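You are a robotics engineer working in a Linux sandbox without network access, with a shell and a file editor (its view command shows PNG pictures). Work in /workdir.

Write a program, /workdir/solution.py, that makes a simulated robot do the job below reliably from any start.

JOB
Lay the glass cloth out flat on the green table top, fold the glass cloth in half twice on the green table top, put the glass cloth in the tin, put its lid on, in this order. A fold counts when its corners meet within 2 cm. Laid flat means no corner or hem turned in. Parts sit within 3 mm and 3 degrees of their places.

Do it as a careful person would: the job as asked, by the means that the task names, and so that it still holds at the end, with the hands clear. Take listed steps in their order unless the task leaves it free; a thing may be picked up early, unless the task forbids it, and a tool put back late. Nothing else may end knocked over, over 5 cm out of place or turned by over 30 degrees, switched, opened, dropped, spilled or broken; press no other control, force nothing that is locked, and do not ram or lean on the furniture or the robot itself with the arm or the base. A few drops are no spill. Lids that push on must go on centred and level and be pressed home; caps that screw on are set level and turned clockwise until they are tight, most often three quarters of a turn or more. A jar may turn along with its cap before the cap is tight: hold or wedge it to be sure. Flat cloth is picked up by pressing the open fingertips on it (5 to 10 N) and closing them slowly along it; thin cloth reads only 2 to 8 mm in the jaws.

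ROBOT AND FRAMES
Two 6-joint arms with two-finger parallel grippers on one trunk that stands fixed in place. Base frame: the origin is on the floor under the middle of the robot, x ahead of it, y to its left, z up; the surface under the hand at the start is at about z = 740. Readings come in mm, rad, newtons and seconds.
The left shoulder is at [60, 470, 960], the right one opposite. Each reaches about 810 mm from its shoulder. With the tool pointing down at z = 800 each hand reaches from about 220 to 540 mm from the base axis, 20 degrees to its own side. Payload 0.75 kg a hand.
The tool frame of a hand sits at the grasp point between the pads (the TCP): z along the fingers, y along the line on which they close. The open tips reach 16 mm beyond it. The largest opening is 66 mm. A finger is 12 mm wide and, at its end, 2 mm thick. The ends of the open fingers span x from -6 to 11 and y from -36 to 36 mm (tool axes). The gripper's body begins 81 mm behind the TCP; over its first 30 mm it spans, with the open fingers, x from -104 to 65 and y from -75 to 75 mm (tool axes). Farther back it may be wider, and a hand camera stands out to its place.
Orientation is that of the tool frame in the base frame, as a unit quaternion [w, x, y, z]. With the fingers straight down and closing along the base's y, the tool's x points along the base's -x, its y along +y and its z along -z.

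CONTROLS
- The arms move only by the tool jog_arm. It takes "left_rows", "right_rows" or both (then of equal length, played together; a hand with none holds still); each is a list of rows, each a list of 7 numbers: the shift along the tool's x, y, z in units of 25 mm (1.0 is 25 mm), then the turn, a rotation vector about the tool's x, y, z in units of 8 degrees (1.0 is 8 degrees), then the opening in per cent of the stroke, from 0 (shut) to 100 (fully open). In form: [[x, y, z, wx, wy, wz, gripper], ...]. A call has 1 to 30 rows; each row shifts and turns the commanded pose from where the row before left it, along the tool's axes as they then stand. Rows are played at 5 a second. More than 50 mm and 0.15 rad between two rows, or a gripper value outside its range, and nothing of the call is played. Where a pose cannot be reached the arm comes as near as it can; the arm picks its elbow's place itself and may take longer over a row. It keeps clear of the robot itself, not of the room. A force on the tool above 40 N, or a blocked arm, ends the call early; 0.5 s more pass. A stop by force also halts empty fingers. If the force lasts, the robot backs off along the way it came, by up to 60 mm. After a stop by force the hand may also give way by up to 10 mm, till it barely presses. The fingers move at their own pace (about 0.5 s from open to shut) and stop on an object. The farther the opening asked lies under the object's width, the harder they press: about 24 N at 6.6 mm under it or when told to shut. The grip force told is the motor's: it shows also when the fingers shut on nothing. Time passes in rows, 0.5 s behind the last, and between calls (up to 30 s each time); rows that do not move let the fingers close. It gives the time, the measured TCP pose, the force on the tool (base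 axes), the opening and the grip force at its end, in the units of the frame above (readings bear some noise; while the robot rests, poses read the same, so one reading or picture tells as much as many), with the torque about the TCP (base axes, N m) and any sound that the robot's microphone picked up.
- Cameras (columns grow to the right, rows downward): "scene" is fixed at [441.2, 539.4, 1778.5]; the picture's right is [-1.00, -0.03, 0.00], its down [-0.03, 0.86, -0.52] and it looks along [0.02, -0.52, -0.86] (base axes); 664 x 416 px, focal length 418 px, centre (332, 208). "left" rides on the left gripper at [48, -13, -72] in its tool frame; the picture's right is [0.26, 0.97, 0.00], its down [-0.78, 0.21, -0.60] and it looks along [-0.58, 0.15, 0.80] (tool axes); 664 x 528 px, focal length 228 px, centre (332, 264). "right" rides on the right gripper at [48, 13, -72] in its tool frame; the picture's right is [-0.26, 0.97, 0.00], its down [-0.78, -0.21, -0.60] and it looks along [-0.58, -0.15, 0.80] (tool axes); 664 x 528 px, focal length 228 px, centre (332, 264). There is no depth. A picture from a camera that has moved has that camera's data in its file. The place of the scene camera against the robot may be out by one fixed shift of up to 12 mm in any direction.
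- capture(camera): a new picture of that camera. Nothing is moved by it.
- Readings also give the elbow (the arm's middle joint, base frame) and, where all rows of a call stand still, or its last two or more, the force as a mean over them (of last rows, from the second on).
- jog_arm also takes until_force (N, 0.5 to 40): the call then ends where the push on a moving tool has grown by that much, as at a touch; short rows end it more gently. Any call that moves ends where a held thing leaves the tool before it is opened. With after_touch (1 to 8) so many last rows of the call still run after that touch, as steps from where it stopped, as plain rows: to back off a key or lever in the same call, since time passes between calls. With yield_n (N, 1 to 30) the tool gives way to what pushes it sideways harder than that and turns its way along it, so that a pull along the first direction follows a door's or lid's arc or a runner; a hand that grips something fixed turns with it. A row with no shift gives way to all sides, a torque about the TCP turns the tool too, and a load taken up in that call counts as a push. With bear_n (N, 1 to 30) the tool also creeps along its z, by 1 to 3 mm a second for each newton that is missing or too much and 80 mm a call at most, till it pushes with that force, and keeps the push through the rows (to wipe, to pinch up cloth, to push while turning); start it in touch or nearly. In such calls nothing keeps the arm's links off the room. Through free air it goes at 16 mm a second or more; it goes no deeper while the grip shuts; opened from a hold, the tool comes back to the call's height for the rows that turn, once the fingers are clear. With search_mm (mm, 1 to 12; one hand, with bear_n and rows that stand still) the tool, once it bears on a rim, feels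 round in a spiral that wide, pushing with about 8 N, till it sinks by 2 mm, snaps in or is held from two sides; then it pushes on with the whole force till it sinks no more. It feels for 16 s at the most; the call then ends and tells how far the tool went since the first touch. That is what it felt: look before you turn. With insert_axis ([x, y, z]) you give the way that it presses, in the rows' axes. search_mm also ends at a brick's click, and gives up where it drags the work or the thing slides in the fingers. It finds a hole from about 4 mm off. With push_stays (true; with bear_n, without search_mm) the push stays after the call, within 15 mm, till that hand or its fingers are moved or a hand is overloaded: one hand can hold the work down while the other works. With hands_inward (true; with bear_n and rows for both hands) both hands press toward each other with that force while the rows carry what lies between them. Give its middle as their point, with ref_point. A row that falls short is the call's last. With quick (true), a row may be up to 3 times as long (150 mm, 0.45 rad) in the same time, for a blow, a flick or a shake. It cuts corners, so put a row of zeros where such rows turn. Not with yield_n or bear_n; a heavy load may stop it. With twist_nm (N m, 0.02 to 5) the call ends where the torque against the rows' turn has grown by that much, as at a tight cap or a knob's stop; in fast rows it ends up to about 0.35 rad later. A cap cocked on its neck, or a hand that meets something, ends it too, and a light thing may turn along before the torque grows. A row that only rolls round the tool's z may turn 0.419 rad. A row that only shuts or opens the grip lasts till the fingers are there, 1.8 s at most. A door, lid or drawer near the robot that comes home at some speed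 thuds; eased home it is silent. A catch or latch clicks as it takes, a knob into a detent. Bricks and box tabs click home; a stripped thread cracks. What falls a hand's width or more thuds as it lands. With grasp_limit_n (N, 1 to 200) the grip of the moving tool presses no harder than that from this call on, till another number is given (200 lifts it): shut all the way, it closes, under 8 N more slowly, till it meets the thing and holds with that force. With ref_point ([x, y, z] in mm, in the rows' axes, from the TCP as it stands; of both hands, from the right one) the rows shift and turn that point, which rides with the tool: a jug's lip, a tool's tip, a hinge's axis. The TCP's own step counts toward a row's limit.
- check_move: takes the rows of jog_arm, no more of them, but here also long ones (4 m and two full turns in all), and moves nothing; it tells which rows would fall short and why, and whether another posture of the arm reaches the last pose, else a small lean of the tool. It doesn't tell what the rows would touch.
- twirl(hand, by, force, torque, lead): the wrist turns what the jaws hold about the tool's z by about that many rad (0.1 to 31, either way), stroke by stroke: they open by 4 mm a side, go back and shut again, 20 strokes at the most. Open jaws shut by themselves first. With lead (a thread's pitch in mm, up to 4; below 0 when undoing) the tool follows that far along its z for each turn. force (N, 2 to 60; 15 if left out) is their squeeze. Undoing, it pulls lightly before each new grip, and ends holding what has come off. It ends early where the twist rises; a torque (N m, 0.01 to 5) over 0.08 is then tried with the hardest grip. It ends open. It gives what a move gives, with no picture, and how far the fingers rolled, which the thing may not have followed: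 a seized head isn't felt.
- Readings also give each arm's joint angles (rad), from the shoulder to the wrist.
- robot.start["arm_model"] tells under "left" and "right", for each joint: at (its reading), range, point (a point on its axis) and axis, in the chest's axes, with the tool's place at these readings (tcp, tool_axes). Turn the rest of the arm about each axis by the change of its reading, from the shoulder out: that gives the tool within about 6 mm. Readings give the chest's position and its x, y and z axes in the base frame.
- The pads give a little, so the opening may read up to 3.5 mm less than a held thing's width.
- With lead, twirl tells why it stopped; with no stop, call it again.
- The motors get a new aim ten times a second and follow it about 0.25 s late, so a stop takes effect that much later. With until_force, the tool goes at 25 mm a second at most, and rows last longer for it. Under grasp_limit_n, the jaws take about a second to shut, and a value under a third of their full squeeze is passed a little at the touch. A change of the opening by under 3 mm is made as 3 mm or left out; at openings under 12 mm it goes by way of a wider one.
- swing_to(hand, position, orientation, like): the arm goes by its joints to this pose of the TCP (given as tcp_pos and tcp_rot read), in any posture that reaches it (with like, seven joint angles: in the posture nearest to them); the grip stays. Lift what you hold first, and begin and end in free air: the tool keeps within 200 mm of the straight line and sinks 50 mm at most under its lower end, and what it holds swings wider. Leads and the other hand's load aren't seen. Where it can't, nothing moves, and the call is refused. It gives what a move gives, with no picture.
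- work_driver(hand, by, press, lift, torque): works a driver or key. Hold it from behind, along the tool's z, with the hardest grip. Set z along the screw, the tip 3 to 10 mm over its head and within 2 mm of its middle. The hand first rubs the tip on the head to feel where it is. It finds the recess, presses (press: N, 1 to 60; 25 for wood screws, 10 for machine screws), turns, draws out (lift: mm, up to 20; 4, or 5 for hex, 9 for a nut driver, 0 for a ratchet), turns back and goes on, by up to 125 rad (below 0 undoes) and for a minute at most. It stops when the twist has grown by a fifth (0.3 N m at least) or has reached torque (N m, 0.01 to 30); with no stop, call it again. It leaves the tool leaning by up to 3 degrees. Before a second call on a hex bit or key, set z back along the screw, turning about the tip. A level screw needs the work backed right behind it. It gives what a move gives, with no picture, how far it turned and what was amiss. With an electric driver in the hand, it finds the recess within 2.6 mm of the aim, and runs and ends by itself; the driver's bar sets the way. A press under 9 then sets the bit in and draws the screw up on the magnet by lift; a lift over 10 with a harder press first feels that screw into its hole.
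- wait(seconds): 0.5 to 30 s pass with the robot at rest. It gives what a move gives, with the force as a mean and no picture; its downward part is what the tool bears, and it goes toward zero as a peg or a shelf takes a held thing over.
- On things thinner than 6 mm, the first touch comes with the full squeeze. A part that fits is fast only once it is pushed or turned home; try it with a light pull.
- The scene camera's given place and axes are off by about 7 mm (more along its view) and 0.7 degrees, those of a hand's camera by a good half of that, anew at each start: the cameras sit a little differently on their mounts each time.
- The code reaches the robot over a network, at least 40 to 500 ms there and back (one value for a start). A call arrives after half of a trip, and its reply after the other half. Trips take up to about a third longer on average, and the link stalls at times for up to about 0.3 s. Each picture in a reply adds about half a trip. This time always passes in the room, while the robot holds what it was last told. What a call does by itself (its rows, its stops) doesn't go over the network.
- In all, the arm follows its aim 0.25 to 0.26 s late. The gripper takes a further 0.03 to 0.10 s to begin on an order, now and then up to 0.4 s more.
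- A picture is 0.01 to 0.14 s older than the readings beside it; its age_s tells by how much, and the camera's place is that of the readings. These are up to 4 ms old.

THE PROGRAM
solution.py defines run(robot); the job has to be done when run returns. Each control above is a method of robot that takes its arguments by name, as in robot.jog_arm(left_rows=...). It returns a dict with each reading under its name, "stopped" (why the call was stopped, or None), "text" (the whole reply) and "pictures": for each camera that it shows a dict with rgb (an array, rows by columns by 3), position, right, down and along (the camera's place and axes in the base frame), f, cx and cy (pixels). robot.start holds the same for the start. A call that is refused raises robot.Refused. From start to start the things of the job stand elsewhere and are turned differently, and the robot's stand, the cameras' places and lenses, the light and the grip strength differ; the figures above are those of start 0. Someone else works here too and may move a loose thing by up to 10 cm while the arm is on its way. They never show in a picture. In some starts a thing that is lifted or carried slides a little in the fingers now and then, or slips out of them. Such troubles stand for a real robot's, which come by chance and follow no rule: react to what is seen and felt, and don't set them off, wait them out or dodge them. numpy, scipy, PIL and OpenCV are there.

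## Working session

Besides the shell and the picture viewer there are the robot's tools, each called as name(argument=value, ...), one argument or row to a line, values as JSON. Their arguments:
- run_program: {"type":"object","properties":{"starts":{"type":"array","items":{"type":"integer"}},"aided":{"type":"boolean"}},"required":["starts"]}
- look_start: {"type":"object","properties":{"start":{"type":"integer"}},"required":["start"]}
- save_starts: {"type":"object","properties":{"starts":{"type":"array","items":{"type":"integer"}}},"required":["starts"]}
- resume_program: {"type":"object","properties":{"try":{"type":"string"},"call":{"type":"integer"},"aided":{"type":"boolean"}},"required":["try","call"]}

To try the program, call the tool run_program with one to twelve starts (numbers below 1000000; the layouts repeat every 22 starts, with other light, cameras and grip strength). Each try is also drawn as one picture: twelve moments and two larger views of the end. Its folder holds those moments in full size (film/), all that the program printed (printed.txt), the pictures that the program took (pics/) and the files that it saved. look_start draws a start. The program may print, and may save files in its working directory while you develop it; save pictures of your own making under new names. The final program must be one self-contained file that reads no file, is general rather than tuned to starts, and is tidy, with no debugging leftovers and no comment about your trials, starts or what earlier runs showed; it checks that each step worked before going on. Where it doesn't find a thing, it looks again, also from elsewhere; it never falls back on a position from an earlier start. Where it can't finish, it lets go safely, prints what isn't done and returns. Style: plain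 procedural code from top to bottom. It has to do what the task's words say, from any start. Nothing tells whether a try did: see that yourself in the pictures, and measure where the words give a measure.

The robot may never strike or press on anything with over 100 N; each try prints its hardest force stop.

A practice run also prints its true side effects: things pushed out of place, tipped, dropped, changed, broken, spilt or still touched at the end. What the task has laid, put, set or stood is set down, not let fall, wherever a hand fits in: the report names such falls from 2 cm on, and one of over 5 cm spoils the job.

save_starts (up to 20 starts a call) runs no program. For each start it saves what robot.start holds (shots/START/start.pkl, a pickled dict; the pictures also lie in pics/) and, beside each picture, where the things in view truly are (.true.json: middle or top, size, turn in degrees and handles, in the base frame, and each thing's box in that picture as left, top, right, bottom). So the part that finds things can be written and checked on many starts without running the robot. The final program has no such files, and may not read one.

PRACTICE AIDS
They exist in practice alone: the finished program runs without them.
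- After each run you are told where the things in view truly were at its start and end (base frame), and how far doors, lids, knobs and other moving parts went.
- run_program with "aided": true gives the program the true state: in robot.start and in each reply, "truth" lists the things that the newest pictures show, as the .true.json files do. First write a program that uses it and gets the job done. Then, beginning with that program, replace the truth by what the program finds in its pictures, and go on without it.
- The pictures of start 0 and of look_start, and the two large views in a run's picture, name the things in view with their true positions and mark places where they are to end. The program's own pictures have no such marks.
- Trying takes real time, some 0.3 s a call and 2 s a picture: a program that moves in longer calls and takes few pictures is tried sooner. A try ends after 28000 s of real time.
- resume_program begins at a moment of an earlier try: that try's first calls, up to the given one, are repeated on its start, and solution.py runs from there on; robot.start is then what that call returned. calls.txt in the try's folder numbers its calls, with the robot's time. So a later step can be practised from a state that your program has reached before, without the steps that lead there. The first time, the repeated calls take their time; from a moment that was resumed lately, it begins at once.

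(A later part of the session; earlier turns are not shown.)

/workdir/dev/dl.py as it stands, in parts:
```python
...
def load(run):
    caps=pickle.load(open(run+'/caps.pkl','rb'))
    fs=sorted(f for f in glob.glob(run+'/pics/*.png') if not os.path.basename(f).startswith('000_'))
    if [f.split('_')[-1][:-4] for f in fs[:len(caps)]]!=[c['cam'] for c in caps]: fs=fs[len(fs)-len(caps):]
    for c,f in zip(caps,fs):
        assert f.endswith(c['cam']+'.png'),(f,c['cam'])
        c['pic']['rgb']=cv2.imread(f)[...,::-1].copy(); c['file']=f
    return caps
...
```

```bash
cd /workdir; cat dev/parts/p5*
```

```text
# ---------------------------------------------------------------- handling the cloth

NEAR_HEM = 258.0
CARRYING_ANGLES = np.mgrid[-120:121:10, -40:81:5, -40:41:10].reshape(3, -1)
CARRYING_AXES = tool_axes(*CARRYING_ANGLES)
PINCH = {"along": 13.0, "across": 9.0, "opening": 32.0, "release": 0, "pace": 4, "force": 5.0}


def survey(centre=None):
    """Look at the whole cloth with both hands; returns its plan."""
    for attempt in range(4):
        if centre is None:
            if attempt:
                park(HANDS)
            view = table_view([snap("scene")], state["top"].mean(axis=0), 510, 3.0)
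            if view["outline"] is None or view["area"] < 0.08 * CLOTH ** 2:
                continue
            centre = view["centre"]
        travel({hand: viewpoint(hand, at(centre + [0, SIDE[hand] * 125], TABLE), 370,
                                heading=-SIDE[hand] * 90, low=15) for hand in HANDS})
        view = table_view([snap(camera) for camera in HANDS + ("scene",)], centre, 330, 1.5)
        true_cloth("survey")  #D
        if view["outline"] is None or view["area"] < 0.12 * CLOTH ** 2:
            centre = None
        elif np.linalg.norm(view["centre"] - centre) > 70 and attempt < 3:
            centre = view["centre"]
        else:
            return view
    raise Unfinished("the cloth is nowhere to be seen")


def corner_spot(corner, toward, care):
    """How to pinch a corner whose hem runs about toward that bearing.

    A spot tells the place on the outline, the bearing along which the fingers close,
    the way from the place to the fingertips and how much the bearing matters.
    """
    turn = 45 * np.sign(wrapped(toward - corner["inward"]))
    along, across = corner["inward"] + turn, corner["inward"] - turn
    return dict(corner, closing=along, care=care, opening=PINCH["opening"],
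                inset=PINCH["along"] * direction(along) + PINCH["across"] * direction(across))


def as_hem(left, right):
    """Two corners as the ends of one hem: their spots by the hand that is to take each."""
    run = left["place"] - right["place"]
    care = 1.0 if np.linalg.norm(run) > 250 else 0.3
    return {"left": corner_spot(left, bearing(-run), care), "right": corner_spot(right, bearing(run), care)}


def plan_pinch(spots):
    """The tool axes with which the hands can pinch their spots together, or None."""
    turn, tilt = (grid.ravel() for grid in np.meshgrid(np.arange(-180, 180, 5), np.arange(-20, 41, 4)))
    tips, ways = {}, {}
    for hand, spot in spots.items():
        tips[hand] = at(spot["place"] + spot["inset"], TABLE)
        heading = spot["closing"] + 90 + turn
        costs = (tilt ** 2 / 30 + 0.3 * np.abs(tilt) + spot["care"] * np.abs(wrapped(turn, 180))
                 + 0.15 * np.maximum(np.abs(wrapped(heading - azimuth(hand, tips[hand]))) - 75, 0))
        ways[hand] = postures(hand, tips[hand], tool_axes(heading, tilt), costs, 10)
    plan = keep_apart(tips, ways)
    return plan and plan[0]


def over(spot, axes):
    return at(spot["place"] + spot["inset"], TABLE + 75) - at(axes[:, 2], 0) * 60, axes, STROKE


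def corner_below(hand, spot):
    """Find the corner of a spot again from close by. Returns the spot as seen, or None."""
    view = table_view([snap(hand)], spot["place"], 110, 0.7)
    costs = [(np.linalg.norm(c["place"] - spot["place"]) + 0.3 * c["angles"][:2].mean()
              + 0.3 * abs(wrapped(c["inward"] - spot["inward"])), k, c)
             for k, c in enumerate(corners_of(view, widest=160))
             if np.linalg.norm(c["place"] - spot["place"]) < 40
             and abs(wrapped(c["inward"] - spot["inward"])) < 60]
    draw("hover" + hand[0], view, [spot["place"]], [(c["place"], c["place"] + 20 * direction(c["inward"])) for _, _, c in sorted(costs)[:1]])  #D
    note("corner", hand, spot["place"], costs and min(costs)[2])  #D
    if costs:
        return dict(spot, place=min(costs)[2]["place"])
    return edge_below(hand, spot, view)


def edge_below(hand, spot, view=None):
    """Find the edge at a spot again from close by. Returns the spot as seen, or None."""
    view = view or table_view([snap(hand)], spot["place"], 110, 0.7)
    if view["outline"] is None or not view["seen"].any():
        return None
    edge = view["outline"][view["seen"]]
    nearest = edge[np.argmin(np.linalg.norm(edge - spot["place"], axis=1))]
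    draw("edge" + hand[0], view, [spot["place"], nearest])  #D
    note("edge", hand, spot["place"], nearest)  #D
    inward = direction(spot["inward"])
    if np.linalg.norm(nearest - spot["place"]) < 18:
        return dict(spot, place=spot["place"] + (nearest - spot["place"]) @ inward * inward)
    return None


def holds_cloth(hand):
    return 0.35 < grip_width(hand) < 14


def upward_force(hand):
    return state["readings"].get(hand + "_mean force", state["readings"][hand + "_force"])[2]


def press(places, force):
    """Lower the fingertips from just over the table until they push on it with that force."""
    free = {hand: upward_force(hand) for hand in places}
    spring = {hand: (np.linalg.norm(place - state["shoulder"][hand][:2]) / 430) ** 2
              for hand, place in places.items()}
    depths = {hand: force * (0.25 + spring[hand]) - 2 for hand in places}
    for _ in range(4):
        move({hand: (at(places[hand], TABLE - depths[hand]), None, None) for hand in places},
             speed=50, rest=3)
        weak = [hand for hand in places if upward_force(hand) - free[hand] < force]
        note("pressed", {hand: (pose_of(hand)[0] - at(place, TABLE), upward_force(hand) - free[hand]) for hand, place in places.items()})  #D
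        if not weak:
            break
        depths.update({hand: depths[hand] + 2 + 2 * spring[hand] for hand in weak})


def close_slowly(spots):
    """Close the fingers a little with each row, so that the cloth rises between them."""
    if PINCH["pace"]:  #D
        count = int(max(spot["opening"] for spot in spots.values()) - 12) // PINCH["pace"]
        follow({hand: [(aim_of(hand)[0] - 0.15 * step * UP, None, opening)
                       for step, opening in enumerate(np.linspace(spot["opening"], 13, count + 1)[1:], 1)]
                for hand, spot in spots.items()})
    set_grip(spots, 0)


def pinch(spots, axes):
    """Press the open fingertips on the cloth and close them.

    A first descent shows how far the arms trail; the second comes the same way and allows for it.
    """
    def descend(places, **options):
        follow({hand: [(at(place + 9 * direction(azimuth(hand, place) + 90), TABLE + 38),
                        axes[hand], spots[hand]["opening"]),
                       (at(place, TABLE + 20), None, None), (at(place, TABLE + 9), None, None)]
                for hand, place in places.items()}, speed=130, **options)

    aims = {hand: spot["place"] + spot["inset"] for hand, spot in spots.items()}
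    descend(aims)
    places = {hand: 2 * aim - pose_of(hand)[0][:2] for hand, aim in aims.items()}
    descend(places, rest=3)
    note("landing", {hand: pose_of(hand)[0] - at(aim, TABLE) for hand, aim in aims.items()})  #D
    press(places, PINCH["force"])
    [snap(hand) for hand in aims if PRESS_PICS]  #D
    close_slowly(spots)
    [snap(hand) for hand in aims if PRESS_PICS]  #D
    move({hand: (at(place, TABLE + 12), None, None) for hand, place in places.items()}, speed=60)


def take(spots, look):
    """Look closely at spots and pinch them. Returns whether all are held."""
    axes = plan_pinch(spots)
    if not axes or not travel({hand: over(spots[hand], axes[hand]) for hand in spots}, height=865.0):
        return False
    spots = {hand: look(hand, spot) for hand, spot in spots.items()}
    if not all(spots.values()):
        return False
    if not all(within_reach(hand, at(spot["place"] + spot["inset"], TABLE), axes[hand])
               for hand, spot in spots.items()):
        axes = plan_pinch(spots)
        if not axes:
            return False
    pinch(spots, axes)
    for _ in range(2):
        empty = [hand for hand in spots if not holds_cloth(hand)]
        if not empty:
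            break
        note("EMPTY", empty)  #D
        move({hand: over(spots[hand], axes[hand]) for hand in empty})
        for hand in empty:
            spot = look(hand, spots[hand]) or spots[hand]
            spots[hand] = dict(spot, opening=spot["opening"] + 12,
                               inset=spot["inset"] + 5 * direction(spot["inward"]))
        pinch({hand: spots[hand] for hand in empty}, axes)
    if all(holds_cloth(hand) for hand in spots):
        return True
    let_go(spots)
    return False


def let_go(hands, floor=TABLE):
    """Open the fingers just over the table and draw them up out of the cloth."""
    move({hand: (at(aim_of(hand)[0], floor + 4 + 17 * abs(aim_of(hand)[1][2, 1])), None, None)
          for hand in hands}, speed=100)
    set_grip(hands, 34)
    tips = {hand: at(aim_of(hand)[0], floor + 90) for hand in hands}
    room = {hand: 40 * unit(tips[hand] - tips.get(OTHER[hand], tips[hand])) for hand in hands}
    follow({hand: [(drawn_in(hand, tip, aim_of(hand)[1]), None, None)
                   for tip in (tips[hand] - 40 * UP, tips[hand] + room[hand] * (hands_apart() < 220))]
            for hand in hands}, speed=150)


def plan_carry(stations, start=None):
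    """Paths through stations (tips by hand) that twist the held cloth least, and their cost.

    Stations out of reach are left out; the cost is then endless.
    """
    def run_of(tips):
        return bearing(tips["left"] - tips["right"]) if len(tips) == 2 else 0.0

    poses = dict(start or {hand: aim_of(hand) for hand in stations[0]})
    paths, total = {hand: [] for hand in poses}, 0.0
    first_run = run_of({hand: tip for hand, (tip, _) in poses.items()})
    grip = {hand: heading_of(axes) - first_run for hand, (_, axes) in poses.items()}
    for tips in stations:
        ways = {}
        for hand, (last_tip, last_axes) in poses.items():
            wanted = grip[hand] + run_of(tips)
            candidates = about_z(wanted) @ CARRYING_AXES
            costs = (0.4 * angle_between(candidates, tool_axes(wanted)) + [0.35, 0, 0.25] @ np.abs(CARRYING_ANGLES)
                     + 0.25 * angle_between(candidates, last_axes))
            unwinding = np.abs(wrist_roll(hand, tips[hand], candidates) - wrist_roll(hand, last_tip, last_axes))
            ways[hand] = postures(hand, tips[hand], candidates, np.where(unwinding < 130, costs, np.inf))
        plan = keep_apart(tips, ways)
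        total += plan[1] if plan else np.inf
        if plan:
            for hand in poses:
                poses[hand] = tips[hand], plan[0][hand]
                paths[hand].append((*poses[hand], None))
    return paths, total


def carry(stations, speed):
    """Take the held cloth through stations. Returns whether it is still held."""
    paths, _ = plan_carry(stations)
    if all(paths.values()):
        follow(paths, speed)
    return all(holds_cloth(hand) for hand in paths)


def dragging(ends, back, drop, floor=TABLE):
    """Stations on which cloth that hangs down by drop is dragged out from ends + back to ends."""
    return [{hand: at(end[:2] + share * np.asarray(back), floor + 7 + rise * drop)
             for hand, end in ends.items()} for share, rise in
            ((1.0, 1.11), (0.98, 1.02), (0.75, 0.82), (0.5, 0.55), (0.25, 0.24), (0.1, 0.07), (0.03, 0.01), (0, 0))]


def abreast(x, z, span):
    """Tips for both hands holding a hem crosswise, z over the table."""
    return {hand: np.array([x, state["middle"] + SIDE[hand] * span / 2, TABLE + z]) for hand in HANDS}


def hands_apart():
    return np.linalg.norm(pose_of("left")[0] - pose_of("right")[0])


# ---------------------------------------------------------------- laying it flat

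def flatness_faults(view):
    """What keeps the cloth from counting as flat; empty if nothing does."""
    corners = sorted(corners_of(view, widest=125), key=lambda corner: corner["index"])
    if len(corners) != 4:
        return "%d corners show" % len(corners)
    outline, faults = view["outline"], set()
    for corner, following in zip(corners, corners[1:] + corners[:1]):
        hem = following["place"] - corner["place"]
        stretch = np.roll(outline, -corner["index"], axis=0)
        stretch = stretch[:(following["index"] - corner["index"]) % len(outline)]
        bulge = (stretch - corner["place"]) @ unit([hem[1], -hem[0]])
        note("hem", corner["place"], np.linalg.norm(hem), bulge.min(), bulge.max(), corner["angles"])  #D
        if abs(np.linalg.norm(hem) - CLOTH) > 20 or np.abs(bulge).max() > 12:
            faults.add("a hem is short or bent")
        if corner["angles"][1] > 104:
            faults.add("a corner is blunt")
    return ", ".join(faults)


def bluntness(corner):
    return np.maximum(corner["angles"] - 95, 0).mean()


def likely_hems(view, luck, hung):
    """The pairs of corners that most likely end one hem, the best first.

    In a heap the corners nearest the robot lie free. After the cloth has been laid,
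    the corners that hung down (far: 1, near: -1) are cleaner than those that were held.
    """
    corners, around = corners_of(view), len(view["outline"])
    heaped = view["area"] < 0.45 * CLOTH ** 2
    for corner in corners:
        ahead = corner["place"][0] - view["centre"][0]
        corner["doubt"] = luck() + (0.5 * bluntness(corner) + 0.4 * ahead if heaped else
                                    bluntness(corner) - 0.025 * ahead * hung)
    options = []
    for left in corners:
        for right in corners:
            gap = left["place"] - right["place"]
            apart = abs(wrapped(left["index"] - right["index"], around)) / around
            askew = abs(wrapped(bearing(gap) - 90))
            if 60 < np.linalg.norm(gap) < CLOTH + 25 and askew < 115:
                options.append((left["doubt"] + right["doubt"] + 0.2 * askew
                                + 200 * max(abs(apart - 0.23) - 0.05, 0), as_hem(left, right)))
    options.sort(key=lambda option: option[0])
    note("options", [(o[0], o[1]["left"]["place"], o[1]["right"]["place"]) for o in options[:3]])  #D
    draw("survey", view, [c["place"] for c in corners], [(o[1]["left"]["place"], o[1]["right"]["place"]) for o in options[:1]])  #D
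    return [hem for _, hem in options[:5]]


def length_of(hem):
    return np.linalg.norm(hem["left"]["place"] - hem["right"]["place"])


def pull_corner(pulls):
    """Do the cheapest of the pulls (cost, corner, where to) that a hand can."""
    for _, corner, end in sorted(pulls, key=lambda pull: pull[0]):
        if (end[0] < NEAR_HEM + 25 or square_distance(end, state["tin"]) < TIN_HALF + 35
                or square_distance(end, state["lid"]) < LID_HALF + 25):
            continue
        spot = dict(corner, closing=corner["inward"] + 90, care=0.3, opening=44.0,
                    inset=22 * direction(corner["inward"]))
        for hand in sorted(HANDS, key=lambda hand: -SIDE[hand] * (corner["place"][1] + end[1])):
            axes, stations = plan_pinch({hand: spot}), [{hand: at(end, TABLE + 20)}]
            if axes and plan_carry(stations, {hand: over(spot, axes[hand])[:2]})[1] < np.inf:
                note("pull", hand, corner["place"], end)  #D
                park([OTHER[hand]])
                if take({hand: spot}, corner_below):
                    carry([{hand: aim_of(hand)[0] + 35 * UP}] + stations, 120)
                    let_go([hand])
                return
    raise Unfinished("the cloth is out of reach")


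def part_corners(view, hem):
    """Draw one end of a hem away from the other, so that there is room for both hands."""
    pulls = []
    for hand, corner in hem.items():
        for angle in range(0, 360, 20):
            for length in (90, 130):
                end = corner["place"] + length * direction(angle)
                gain = (np.linalg.norm(end - hem[OTHER[hand]]["place"])
                        + 0.3 * np.linalg.norm(end - view["centre"]))
                remote = np.linalg.norm(end - [330.0, state["middle"] / 2])
                pulls.append((bluntness(corner) - gain + 0.3 * remote, corner, end))
    pull_corner(pulls)


def fetch_cloth(view, luck):
    """Draw the cloth by one corner toward where both hands reach it."""
    way = np.array([410.0, state["middle"] / 2]) - view["centre"]
    way = way if np.linalg.norm(way) > 40 else 90 * direction(180 + 10 * luck())
    pull_corner([(0.3 * bluntness(corner) - (corner["place"] - view["centre"]) @ unit(way) + luck(),
                  corner, np.maximum(corner["place"] + way + 25 * unit(way), [NEAR_HEM + 30, -np.inf]))
                 for corner in corners_of(view, widest=165)])


def stretch_hem():
    """Lift the cloth clear of the table and part the hands until its hem is just taut."""
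    tips = {hand: aim_of(hand)[0] for hand in HANDS}
    span = min(hands_apart() - 12, CLOTH - 75)
    middle = (tips["left"] + tips["right"]) / 2
    lifted = {hand: middle + span / 2 * unit(tips[hand] - middle) + 80 * UP for hand in HANDS}
    held = carry([lifted, abreast(440, 200, span), abreast(440, 400, span)], 220)
    while held and span < CLOTH + 50:
        span += 24 if span < CLOTH - 90 else 12
        held = carry([abreast(440, 400, span)], 120)
        note("span", span, hands_apart(), span - hands_apart())  #D
        if span - hands_apart() > 14:
            return hands_apart() + 2
    return span


def lay_out(span, inward, short):
    """Drag the hanging cloth onto the table, toward the robot or away from it, and let go.

    Laid short, its far hem ends up nearer the robot. Returns about where its centre lies.
    """
    near = NEAR_HEM + PINCH["across"]
    if inward:
        runs = [(x, near) for x in range(520 if short else 700, 400, -20)]
    else:
        runs = [(near - 10, x) for x in range(615, 400, -15)]
    for start, end in runs:
        stations = dragging(abreast(end, 0, span), [start - end, 0], CLOTH)
        if plan_carry([stations[0], stations[-1]])[1] < 260:
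            break
    note("lay", start, end)  #D
    carry(stations[:1], 200)
    true_cloth("hang", True)  #D
    carry(stations[1:], 200)
    let_go(HANDS)
    return np.array([end + (1 if inward else -1) * min(abs(start - end), CLOTH) / 2, state["middle"]])


def lay_flat():
    """Hang the cloth by a hem and drag it out, until it lies flat. Returns its plan."""
    generator = np.random.default_rng(0)
    centre, hung = None, 0
    for attempt in range(FLAT_TRIES):
        def luck():
            return generator.normal(0, 0.5 * attempt)

        view = survey(centre)
        faults = flatness_faults(view)
        note("ROUND", attempt, "area", view["area"] / CLOTH ** 2, faults)  #D
        faults = round_hook(attempt, faults)  #D
        if not faults:
            draw("flat", view)  #D
            return view
        hems, centre = likely_hems(view, luck, hung), view["centre"]
        hem = next((hem for hem in hems if plan_pinch(hem)), None)
        spread = view["area"] > 0.6 * CLOTH ** 2
        if hems and length_of(hems[0]) < 150 and abs(centre[1] - state["middle"] / 2) < 170:
            part_corners(view, hems[0])
        elif hem is None or not spread and hem is not hems[0]:
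            fetch_cloth(view, luck)
            centre, hung = None, 0
        elif take(hem, corner_below):
            run = hem["left"]["place"] - hem["right"]["place"]
            inward = not spread or (centre - hem["right"]["place"]) @ [run[1], -run[0]] > 0
            span = stretch_hem()
            if not all(holds_cloth(hand) for hand in HANDS):  #D
                note("SLIPPED")  #D
            centre, hung = lay_out(span, inward, hem is not hems[0]), 1 if inward else -1
    raise Unfinished("the cloth does not come to lie flat")
```

```bash
cd /workdir; cat dev/parts/p6* dev/parts/p7* dev/parts/p9*; cat dev/dbg.py; cat dev/x7.py; cat dev/x8.py
```

```text
# ---------------------------------------------------------------- folding

FOLD = {"opening": [32.0, 44.0], "inset": [12.0, 15.0]}


def rectangle(view, angle):
    """The corners of a rectangle of cloth whose far side lies toward about that bearing.

    They are the near left, near right, far right and far left one.
    """
    outline = view["outline"]
    return np.array([outline[np.argmax(outline @ direction(angle + turn))] for turn in (135, 225, 315, 45)])


def edge_spot(first, second, opening, inset):
    """How to pinch the middle of an edge that runs counter-clockwise from first to second."""
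    inward = bearing(second - first) + 90
    return {"place": (first + second) / 2, "inward": inward, "closing": inward + 90, "care": 2.0,
            "opening": opening, "inset": inset * direction(inward)}


def fold_along(spots, centre, line, way):
    """Lift the cloth by both ends of its middle line and drag it out doubled.

    It comes to lie about centre, dragged toward the bearing way with the hands abreast along line.
    """
    if not take(spots, edge_below):
        return False
    tips = {hand: pose_of(hand)[0][:2] for hand in HANDS}
    span = hands_apart()
    carry([{hand: at(tips[hand], TABLE + 60) for hand in HANDS}], 80)
    true_cloth("tent", True); [snap(hand) for hand in HANDS]  #D
    ends = {hand: centre + (CLOTH / 4 - 10) * direction(way) + SIDE[hand] * span / 2 * direction(line)
            for hand in HANDS}
    stations = dragging(ends, -(CLOTH / 2 + 40) * direction(way), CLOTH / 2 + 5)
    halfway = {hand: (at(tips[hand], TABLE + 205) + stations[0][hand]) / 2 for hand in HANDS}
    carry([{hand: at(tips[hand], TABLE + z) for hand in HANDS} for z in (130, 205)] + [halfway] + stations[:1], 120)
    true_cloth("fold hang", True); [snap(hand) for hand in HANDS]  #D
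    held = carry(stations[1:], 140)
    let_go(HANDS)
    return held


def strip_place():
    """Where the cloth lies after one fold: askew, so that both hands get at its middle line."""
    return np.array([408.0, max(50.0, beside_tin() + 222)])


def pad_place():
    """Where the cloth lies after two folds."""
    return np.array([370.0, max(-30.0, beside_tin() + 125)])


def first_fold(view):
    near_left, near_right, far_right, far_left = rectangle(view, 0)
    grip = FOLD["opening"][0], FOLD["inset"][0]
    spots = {"left": edge_spot(far_left, near_left, *grip), "right": edge_spot(near_right, far_right, *grip)}
    return fold_along(spots, strip_place(), 120, 210)


def second_fold(view):
    near_left, near_right, far_right, far_left = rectangle(view, 30)
    grip = FOLD["opening"][1], FOLD["inset"][1]
    spots = {"left": edge_spot(far_right, far_left, *grip), "right": edge_spot(near_left, near_right, *grip)}
    return fold_along(spots, pad_place(), 85, -5)

# ---------------------------------------------------------------- into the tin

TIN_FLOOR = 744.0
PAD = {"opening": 54.0, "inset": 48.0}


def put_in_tin(view):
    """Pinch all layers where the corners meet and drag the folded cloth out along the tin's diagonal."""
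    corners = rectangle(view, -5)
    inward = bearing(corners[2] - corners[0])
    spot = {"place": corners[0], "inward": inward, "closing": inward, "care": 1.5,
            "opening": PAD["opening"], "inset": PAD["inset"] * direction(inward)}
    park(["left"])
    measure_tin(state["tin"])
    if not take({"right": spot}, corner_below):
        return False
    tip, axes = aim_of("right")
    drop = CLOTH / np.sqrt(2) - PAD["inset"]
    high = TIN_RIM + drop + 45
    carry([{"right": at(tip[:2] + shift * direction(inward), z)}
           for shift, z in ((5, TABLE + 50), (40, TABLE + 150), (50, high))], 110)
    true_cloth("pad hang", True); snap("right")  #D
    ways = state["tin"][2] + 45 + 90 * np.arange(4)
    grip = heading_of(axes) - inward - 180
    way = min(ways, key=lambda way: abs(wrapped(way + grip - azimuth("right", state["tin"])))
              + 0.3 * abs(wrapped(way - inward - 180)))
    end = state["tin"][:2] + (drop - CLOTH / np.sqrt(8) + 6) * direction(way)
    stations = dragging({"right": end}, -(drop + 18) * direction(way), drop, TIN_FLOOR + 3)
    move({"right": (at(stations[0]["right"], high), tool_axes(way + grip), None)}, speed=130, rest=3)
    true_cloth("over tin", True); snap("right")  #D
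    held = carry(stations, 110)
    true_cloth("in tin held", True)  #D
    let_go(["right"], TIN_FLOOR + 4)
    return held


# ---------------------------------------------------------------- putting the lid on

SEATED = 41.0


def put_lid_on():
    park(["right"])
    meeting = np.array([345.0, max(0.0, beside_tin() + LID_HALF + 22), 0.0])
    lid = shift_lid("left", state["lid"], [meeting])
    park(["left"])
    heading = 45.0
    travel({"right": (at(state["tin"], KNOB_TOP + SEATED + 75), tool_axes(heading), STROKE)}, height=900.0)
    found = find(snap("right"), "tin", state["tin"])
    true_thing("tin")  #D
    tin = found[0] if found else state["tin"]
    lid = take_knob("right", lid)
    found = find(snap("right"), "lid", lid)
    true_thing("tin lid")  #D
    tip, axes = lid_carried_to("right", lid, [tin])
    note("lid", lid, found and found[0], "tin", tin, "tip", tip)  #D
    follow({"right": [(aim_of("right")[0] + 85 * UP, None, None), (tip + 80 * UP, axes, None),
                      (tip + (SEATED + 18) * UP, None, None)]}, speed=150)
    home_in({"right": tip + (SEATED + 14) * UP}, tolerance=1.0, tries=4)
    snap("right"); true_thing("tin lid"); true_thing("tin")  #D
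    move({"right": (aim_of("right")[0] - 22 * UP, None, None)}, speed=25, rest=3)
    snap("right"); true_thing("tin lid"); true_thing("tin")  #D
    move({"right": (aim_of("right")[0] - 20 * UP, None, None)}, speed=25, rest=3)
    snap("right"); true_thing("tin lid"); true_thing("tin")  #D
    move({"right": (aim_of("right")[0] + 20 * UP, None, None)}, speed=50)
    set_grip(["right"], STROKE)
    move({"right": (tip + (SEATED + 90) * UP, None, None)})
    snap("right"); true_thing("tin lid"); true_thing("tin")  #D
    travel({"right": viewpoint("right", at(tin, TIN_RIM), 380)})
    snap("right"); snap("scene")  #D

# ---------------------------------------------------------------- the job

def begin(robot):
    start = robot.start
    state.clear()
    state.update({"robot": robot, "readings": start, "sightings": [], "table colour": {}, "adrift": set(),
                  "offsets": {camera: np.zeros(6) for camera in ("scene",) + HANDS},
                  "mount": {hand: np.zeros(3) for hand in HANDS},
                  "mounts seen": {hand: [] for hand in HANDS}})
    state["shoulder"] = {hand: np.add(start["chest position"], start["arm_model"][hand]["point"][1])
                         for hand in HANDS}
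    state["aim"] = {hand: read_pose(hand) for hand in HANDS}
    state["opening"] = {hand: 100.0 for hand in HANDS}
    for hand in HANDS:
        prepare(hand, start["pictures"][hand])


# ---- debugging only
import pickle as _pk, time as _tm, os as _os
_D={'caps':[],'t0':_tm.time(),'truth':{},'log':None}
def _fmt(x):
    if isinstance(x,np.ndarray): return '['+' '.join(_fmt(v) for v in x)+']'
    if isinstance(x,(float,np.floating)): return '%.1f'%x if abs(x)>=3 else '%.2f'%x
    if isinstance(x,(list,tuple)): return '('+' '.join(_fmt(v) for v in x)+')'
    if isinstance(x,dict): return ' '.join('%s=%s'%(k,_fmt(v)) for k,v in x.items())
    return str(x)
def note(*a):
    if _D['log'] is None: _D['log']=open(_os.environ.get('DLOG','log.txt'),'a')
    _D['log'].write('%5.1f '%state.get('readings',{}).get('time',0)+' '.join(_fmt(x) for x in a)+'\n'); _D['log'].flush()
def posture(R):
    h,r,t=Rotation.from_matrix(R@np.diag([-1.,1,-1])).as_euler('ZXY',degrees=True); return 'hd %.0f tl %.0f ro %.0f'%(h,-t,r)
def trace(hands):
    r=state['readings']; _D['calls']=_D.get('calls',0)+1
    for h in hands:
        p,R=pose_of(h); a=aim_of(h)[0]
        note('  .',h[0],p,'lag',p-a,posture(R),'F',np.array(r[h+'_force']),'g',r[h+'_grip_width'],'w%.0f'%(_tm.time()-_D['t0']))
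def record(camera,reply):
    for t in reply.get('truth') or []:
        if 'centre' in t: _D['truth'][t['name']]=t
    _D['caps'].append(dict(cam=camera,truth=reply.get('truth'),read={k:v for k,v in state['readings'].items() if k not in('pictures','text','truth','arm_model')},pic={k:v for k,v in reply['pictures'][camera].items() if k!='rgb'},
       cal=dict(offsets={k:v.copy() for k,v in state['offsets'].items()},mount=dict(state['mount']),tin=state.get('tin'),top=state.get('top'))))
    _pk.dump(_D['caps'],open('caps.pkl','wb'))
def true_cloth(tag,fresh=False):
    if fresh: record('scene',state['robot'].capture(camera='scene'))
    c=_D['truth'].get('glass cloth')
    if c: note('TRUE',tag,'open',c['lies_open'],'top',c['top_z'],np.array(c['own_corners']).astype(int).tolist())
    return c and np.array(c['own_corners'])
def true_thing(name):
    t=_D['truth'].get(name)
    if t: note('TRUE',name,t['centre'],t['yaw'],'tilt',t['tilt'])
def draw(tag,view,marks=(),lines=()):
    im=view['rgb'].copy(); im[~view['known']]//=2
    def px(p): return tuple(int(round(v)) for v in ((np.array(p[:2])-view['origin'])/view['cell']))
    if view.get('outline') is not None:
        for p in view['outline']: 
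            u=px(p)
            if 0<=u[1]<im.shape[0] and 0<=u[0]<im.shape[1]: im[u[1],u[0]]=(255,255,0)
    for m in marks: cv2.circle(im,px(m),3,(255,0,255),1)
    for a,b in lines: cv2.line(im,px(a),px(b),(0,0,255),1)
    c=_D['truth'].get('glass cloth')
    im=cv2.resize(im,(330,330),interpolation=cv2.INTER_AREA if im.shape[0]>330 else cv2.INTER_LINEAR); k=330/view['rgb'].shape[0]
    im=np.ascontiguousarray(im.transpose(1,0,2)[::-1,::-1])
    if c:
        for i,p in enumerate(c['own_corners']):
            u=px(p); u=(int(330-u[1]*k),int(330-u[0]*k)); cv2.drawMarker(im,u,(0,0,0),cv2.MARKER_CROSS,7); cv2.putText(im,str(i),(u[0]+3,u[1]-3),0,.4,(0,0,0))
    _D['n']=_D.get('n',0)+1
    cv2.imwrite('%s%03d_%s.png'%(_os.environ.get('DPRE','d'),_D['n'],tag),im[...,::-1])
def dump_state(tag):
    d={k:v for k,v in state.items() if k not in('robot','sightings','readings')}
    d['sightings']=[dict(s,views=[({k:v for k,v in sh.items() if k not in('rgb','smooth','green','blue','white')},e) for sh,e in s['views']]) for s in state['sightings']]
    _pk.dump(d,open('state_%s.pkl'%tag,'wb')); note('STATE',tag)
def start_no():
    return int(_os.getcwd().split('start')[-1].split('_')[0])
def resume(robot,path):
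    state.clear(); state.update(_pk.load(open(path,'rb'))); state.update(robot=robot,readings=robot.start,adrift=set(HANDS))
    if not state.get('sightings'): state['sightings']=[]; globals()['calibrate']=lambda:None
    state['aim']={h:read_pose(h) for h in HANDS}
    state['opening']={h:(0. if grip_width(h)<14 else min(100.,grip_width(h)/.65)) for h in HANDS}
def variant(name):
    for k in range(999):
        try: _os.makedirs('/workdir/cnt/%s_%d'%(name,k)); note('VARIANT',k); return k
        except FileExistsError: pass
def closeup(tag,hand,place,half=70):
    draw(tag,table_view([snap(hand)],np.array(place[:2],float),half,0.5))

FLAT_TRIES=8; PRESS_PICS=True
def round_hook(attempt,faults): return faults
def pairs(tag):
    c=true_cloth(tag,True); d=lambda i,j: round(float(np.linalg.norm(c[i]-c[j])))
    print(tag,'03',d(0,3),'12',d(1,2),'01',d(0,1),'23',d(2,3),'02',d(0,2),'13',d(1,3))
def run(robot):
    resume(robot,'/workdir/runs/013_start9/state_flat.pkl')
    view=table_view([snap(c) for c in HANDS+('scene',)],np.array([425.,-80]),330,1.5)
    first_fold(view); pairs('fold1')
    view=survey(strip_place()); draw('fold1',view); dump_state('fold1')
    second_fold(view); pairs('fold2')
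    view=survey(pad_place()); draw('fold2',view); dump_state('fold2')
    put_in_tin(view); pairs('tin')
    travel({"right": viewpoint("right", at(state['tin'], TIN_RIM), 300)}); snap('right'); dump_state('tin')
    put_lid_on()

FLAT_TRIES=8; PRESS_PICS=True
def round_hook(attempt,faults): return faults
def trial(off,opening,pace,roll):
    PINCH['pace']=pace
    c=true_cloth('before',True)[:,:2]
    spots={'left':edge_spot(c[3],c[0],opening,12.),'right':edge_spot(c[1],c[2],opening,12.)}
    for s in spots.values(): s['place']=s['place']+[off,0]
    axes=plan_pinch(spots); axes={h:Rotation.from_euler('y',roll,degrees=True).as_matrix()@a for h,a in axes.items()}
    travel({h:over(spots[h],axes[h]) for h in HANDS},height=865.)
    pinch(spots,axes)
    tips={h:aim_of(h)[0][:2] for h in HANDS}
    move({h:(at(tips[h],TABLE+55),None,None) for h in HANDS},speed=80)
    t=true_cloth('tent',True); [snap(h) for h in HANDS]
    p={h:pose_of(h)[0] for h in HANDS}; d=lambda h,i:np.linalg.norm(t[i]-p[h])
    move({h:(at(tips[h],TABLE+8),None,None) for h in HANDS},speed=80)
    true_cloth('lowered',True)
    press(tips,4.)
    set_grip(HANDS,opening+8)
    move({h:(at(tips[h],TABLE+75),None,None) for h in HANDS},speed=120)
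    a=true_cloth('undone',True); [snap(h) for h in HANDS]
    print((off,opening,pace,roll),'far-near L %.0f R %.0f'%(d('left',3)-d('left',0),d('right',2)-d('right',1)),'after L %.0f R %.0f top %.0f'%(np.linalg.norm(a[3]-a[0]),np.linalg.norm(a[2]-a[1]),_D['truth']['glass cloth']['top_z']))
def run(robot):
    resume(robot,'/workdir/runs/013_start9/state_flat.pkl')
    for v in ((3,44.,0,0),(8,44.,0,0),(0,44.,0,2),(-5,44.,0,2)): trial(*v)
```

```bash
cd /workdir; ls runs | tail -30; cat runs/023*/printed.txt | head -20; cat dev/lg.sh dev/cp.py dev/pp.py dev/m.py dev/ed.py
```

```text
012_start18
012_start2
012_start20
012_start3
012_start4
012_start5
012_start7
012_start9
013_start0
013_start1
013_start13
013_start16
013_start18
013_start2
013_start20
013_start3
013_start4
013_start5
013_start7
013_start9
014_start9
015_start9
016_start9
017_start9
018_start5
019_start9
020_start9
021_start9
022_start9
023_start9
(3, 44.0, 0, 0) far-near L -6 R 7 after L 333 R 317 top 760
(8, 44.0, 0, 0) far-near L -22 R -18 after L 322 R 271 top 765
(0, 44.0, 0, 2) far-near L -3 R 21 after L 279 R 256 top 760
(-5, 44.0, 0, 2) far-near L 9 R -8 after L 270 R 256 top 758
#!/bin/bash
# lg.sh run starts... : compact log
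r=$1; shift
for s in "$@"; do echo "== $s"; grep -E "${G:-ROUND|EMPTY|SLIP|LOST|UNFIN|FOLD|pull|TRUE (hang|fold)|corner .*\(\)$}" runs/${r}_start$s/log.txt | cut -c1-${W:-130}; done
# cp.py out cols scale run:start:time+cam[:...]  first picture of that camera at or after the time
import sys; sys.path.insert(0,'/workdir/dev')
import dl,cv2,numpy as np
ims=[]; sc=float(sys.argv[3])
for a in sys.argv[4:]:
    run,s,*ts=a.split(':'); caps=dl.load('/workdir/runs/%s_start%s'%(run,s))
    for t in ts:
        h={'l':'left','r':'right','s':'scene'}[t[-1]]
        c=[c for c in caps if c['cam']==h and c['read']['time']>=float(t[:-1])-.06][0]; im=c['pic']['rgb']
        im=cv2.resize(im[30:300,200:540],(664,528),interpolation=cv2.INTER_CUBIC) if h=='scene' else im
        im=cv2.resize(im,None,fx=sc,fy=sc,interpolation=cv2.INTER_AREA)
        cv2.putText(im,'%s %.0f%s'%(s,c['read']['time'],h[0]),(2,12),0,.45,(255,255,0),1); ims.append(im)
dl.grid(ims,int(sys.argv[2]),sys.argv[1])
import sys; sys.path.insert(0,'/workdir/dev')
import dl,cv2,numpy as np,re
ims=[]
for a in sys.argv[2:]:
    run,s,*ts=a.split(':'); caps=dl.load('/workdir/runs/%s_start%s'%(run,s))
    for t in ts:
        h='left' if t[-1]=='l' else 'right'; t=float(t[:-1])
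        cs=[c for c in caps if c['cam']==h and c['read']['time']>t][:2]
        for c in cs:
            x=345 if h=='right' else 319
            im=cv2.resize(c['pic']['rgb'][165:285,x-70:x+70],None,fx=1.9,fy=1.9,interpolation=cv2.INTER_CUBIC)
            cv2.putText(im,'%s %.0f%s g%.1f'%(s,t,h[0],c['read'][h+'_grip_width']),(2,12),0,.45,(0,0,255),1); ims.append(im)
dl.grid(ims,6,sys.argv[1])
import sys,cv2,numpy as np,glob
# montage: out cols scale files...
out,cols,sc=sys.argv[1],int(sys.argv[2]),float(sys.argv[3])
ims=[]
for f in sys.argv[4:]:
    crop=None
    if '@' in f: f,c=f.split('@'); crop=[int(x) for x in c.split(',')]
    im=cv2.imread(f)
    if crop: im=im[crop[1]:crop[3],crop[0]:crop[2]]
    im=cv2.resize(im,None,fx=sc,fy=sc,interpolation=cv2.INTER_AREA if sc<1 else cv2.INTER_CUBIC)
    cv2.putText(im,f.split('/')[-1][:-4],(3,12),0,.42,(0,255,255),1)
    ims.append(im)
H=max(i.shape[0] for i in ims);W=max(i.shape[1] for i in ims)
rows=(len(ims)+cols-1)//cols
M=np.zeros((rows*H,cols*W,3),np.uint8)
for k,im in enumerate(ims): M[k//cols*H:k//cols*H+im.shape[0],k%cols*W:k%cols*W+im.shape[1]]=im
cv2.imwrite('/workdir/view/'+out+'.png',M)
class E:
    def __init__(s,name): s.p='/workdir/dev/'+(name if '/' in name or '.' in name else 'parts/%s.py'%name); s.s=open(s.p).read()
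    def __enter__(s): return s
    def __exit__(s,t,*a):
        if t is None: open(s.p,'w').write(s.s)
    def rep(s,a,b):
        assert s.s.count(a)==1,(s.s.count(a),a); s.s=s.s.replace(a,b)
    def block(s,start,end,new):
        i=s.s.index(start); j=s.s.index(end,i) if end else len(s.s); s.s=s.s[:i]+new+s.s[j:]
```

View /workdir/start0/pics/000_scene.png

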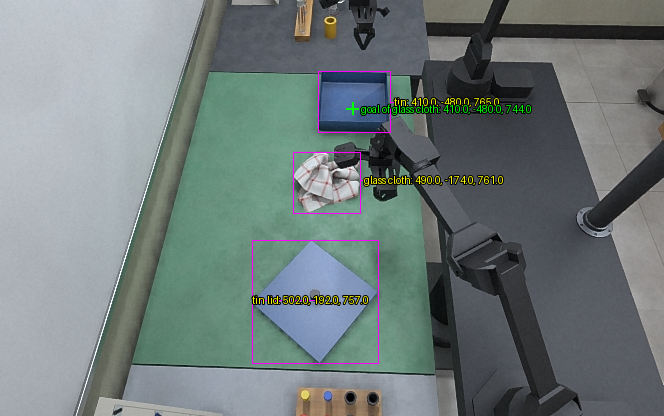

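```bash
cd /workdir; cat dev/dl.py dev/off.py; python3 - <<'E'
import sys; sys.path.insert(0,'dev')
import dl
for r in ('022','023'):
    caps=dl.load('runs/%s_start9'%r)
    print(r,[(round(c['read']['time']),c['cam'][0],round(c['read'].get(c['cam']+'_grip_width',0))) for c in caps])
E
```

```text
import pickle,glob,cv2,numpy as np,json,os
from scipy.spatial.transform import Rotation as Rot
def load(run):
    caps=pickle.load(open(run+'/caps.pkl','rb'))
    fs=sorted(f for f in glob.glob(run+'/pics/*.png') if not os.path.basename(f).startswith('000_'))
    if [f.split('_')[-1][:-4] for f in fs[:len(caps)]]!=[c['cam'] for c in caps]: fs=fs[len(fs)-len(caps):]
    for c,f in zip(caps,fs):
        assert f.endswith(c['cam']+'.png'),(f,c['cam'])
        c['pic']['rgb']=cv2.imread(f)[...,::-1].copy(); c['file']=f
    return caps
def camR(p): return np.array([p['right'],p['down'],p['along']]).T
def proj(p,X):
    q=(np.atleast_2d(X)-p['position'])@camR(p); return q[:,:2]/q[:,2:]*p['f']+[p['cx'],p['cy']]
def thing(c,name):
    for t in c['truth']:
        if t['name']==name and 'centre' in t: return t
def grid(ims,cols,out):
    H=max(i.shape[0] for i in ims);W=max(i.shape[1] for i in ims)
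    M=np.zeros(((len(ims)+cols-1)//cols*H,cols*W,3),np.uint8)
    for k,im in enumerate(ims): M[k//cols*H:k//cols*H+im.shape[0],k%cols*W:k%cols*W+im.shape[1]]=im
    cv2.imwrite('/workdir/view/'+out+'.png',M[...,::-1])
def rough_cloth(rgb):
    f=cv2.GaussianBlur(rgb.astype(np.float32),(0,0),0.8)+4
    L=np.log(f); g=L[...,1]-(L[...,0]+L[...,2])/2; b=L[...,2]-L[...,0]
    gm=np.median(g[g>0.18]); v=np.median(f[...,1][g>0.18])
    return ((g<gm*.5)&(b<0.3)&(f.max(2)>0.5*v)).astype(np.uint8)
# offline helpers
import os,sys,glob,pickle
os.environ['DLOG']='/tmp/dlog.txt'; os.environ['DPRE']='/tmp/dd/d'
os.system('rm -rf /tmp/dd /tmp/dlog.txt; mkdir -p /tmp/dd')
sys.path.insert(0,'/workdir/dev')
import numpy as np, cv2, dl
import sol as P
np.set_printoptions(suppress=True,linewidth=200,precision=1)
def reset():
    P.state.clear()
    P.state.update({'shoulder':{'left':np.array([60.,470,960]),'right':np.array([60.,-470,960])},'offsets':{c:np.zeros(6) for c in('scene','left','right')},'mount':{h:np.zeros(3) for h in P.HANDS},'mounts seen':{h:[] for h in P.HANDS},'table colour':{},'sightings':[],'adrift':set()})
def shot(c,cal=False):
    P.state['readings']=c['read']
    s=P.prepare(c['cam'],c['pic'])
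    if cal:
        P.state['offsets']=c['cal']['offsets']; P.state['mount']=dict(c['cal']['mount'])
        for k in('tin','top'):
            if c['cal'].get(k) is not None: P.state[k]=c['cal'][k]
    for t in c['truth'] or []:
        if 'centre' in t: P._D['truth'][t['name']]=t
    return s
def sheet(out,cols=6,sc=1.,pat='/tmp/dd/d*.png'):
    ims=[cv2.imread(f) for f in sorted(glob.glob(pat))]
    dl.grid([cv2.resize(i,None,fx=sc,fy=sc,interpolation=cv2.INTER_AREA)[...,::-1] for i in ims],cols,out)
022 [(222, 'l', 66), (222, 'r', 66), (222, 's', 0), (228, 'l', 66), (228, 'r', 66), (235, 'l', 32), (235, 'r', 32), (245, 'l', 2), (245, 'r', 2), (249, 's', 0), (249, 'l', 2), (249, 'r', 2), (256, 's', 0), (256, 'l', 2), (256, 'r', 2), (266, 's', 0), (271, 'l', 66), (271, 'r', 66), (271, 's', 0), (277, 'l', 66), (277, 'r', 66), (284, 'l', 44), (284, 'r', 44), (290, 'l', 3), (290, 'r', 4), (294, 's', 0), (294, 'l', 3), (294, 'r', 4), (301, 's', 0), (301, 'l', 2), (301, 'r', 4), (311, 's', 0), (317, 'l', 66), (317, 'r', 66), (317, 's', 0), (324, 'r', 66), (329, 'r', 66), (336, 'r', 54), (341, 'r', 5), (346, 's', 0), (346, 'r', 4), (354, 's', 0), (354, 'r', 4), (359, 's', 0), (364, 's', 0), (367, 'r', 66), (374, 'l', 66), (386, 'l', 66), (392, 'r', 66), (397, 'r', 66), (402, 'r', 25), (412, 'r', 25), (415, 'r', 25), (417, 'r', 25), (422, 'r', 66), (426, 'r', 66), (426, 's', 0)]
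023 [(222, 's', 0), (233, 'l', 44), (233, 'r', 44), (240, 'l', 2), (240, 'r', 8), (245, 's', 0), (245, 'l', 2), (245, 'r', 2), (248, 's', 0), (254, 's', 0), (254, 'l', 52), (254, 'r', 52), (254, 's', 0), (263, 'l', 44), (263, 'r', 44), (271, 'l', 3), (271, 'r', 3), (274, 's', 0), (274, 'l', 3), (274, 'r', 3), (277, 's', 0), (283, 's', 0), (283, 'l', 52), (283, 'r', 52), (283, 's', 0), (293, 'l', 43), (293, 'r', 43), (297, 'l', 2), (297, 'r', 2), (301, 's', 0), (301, 'l', 2), (301, 'r', 2), (304, 's', 0), (310, 's', 0), (310, 'l', 52), (310, 'r', 53), (310, 's', 0), (319, 'l', 43), (319, 'r', 43), (327, 'l', 2), (327, 'r', 1), (331, 's', 0), (331, 'l', 2), (331, 'r', 0), (334, 's', 0), (340, 's', 0), (340, 'l', 53), (340, 'r', 52)]
```

```bash
cd /workdir; python3 dev/cp.py a 3 0.8 022:9:222l:235l:245l:249l:256l:271l:284l:290l:294l
```

```text
(no output)
```

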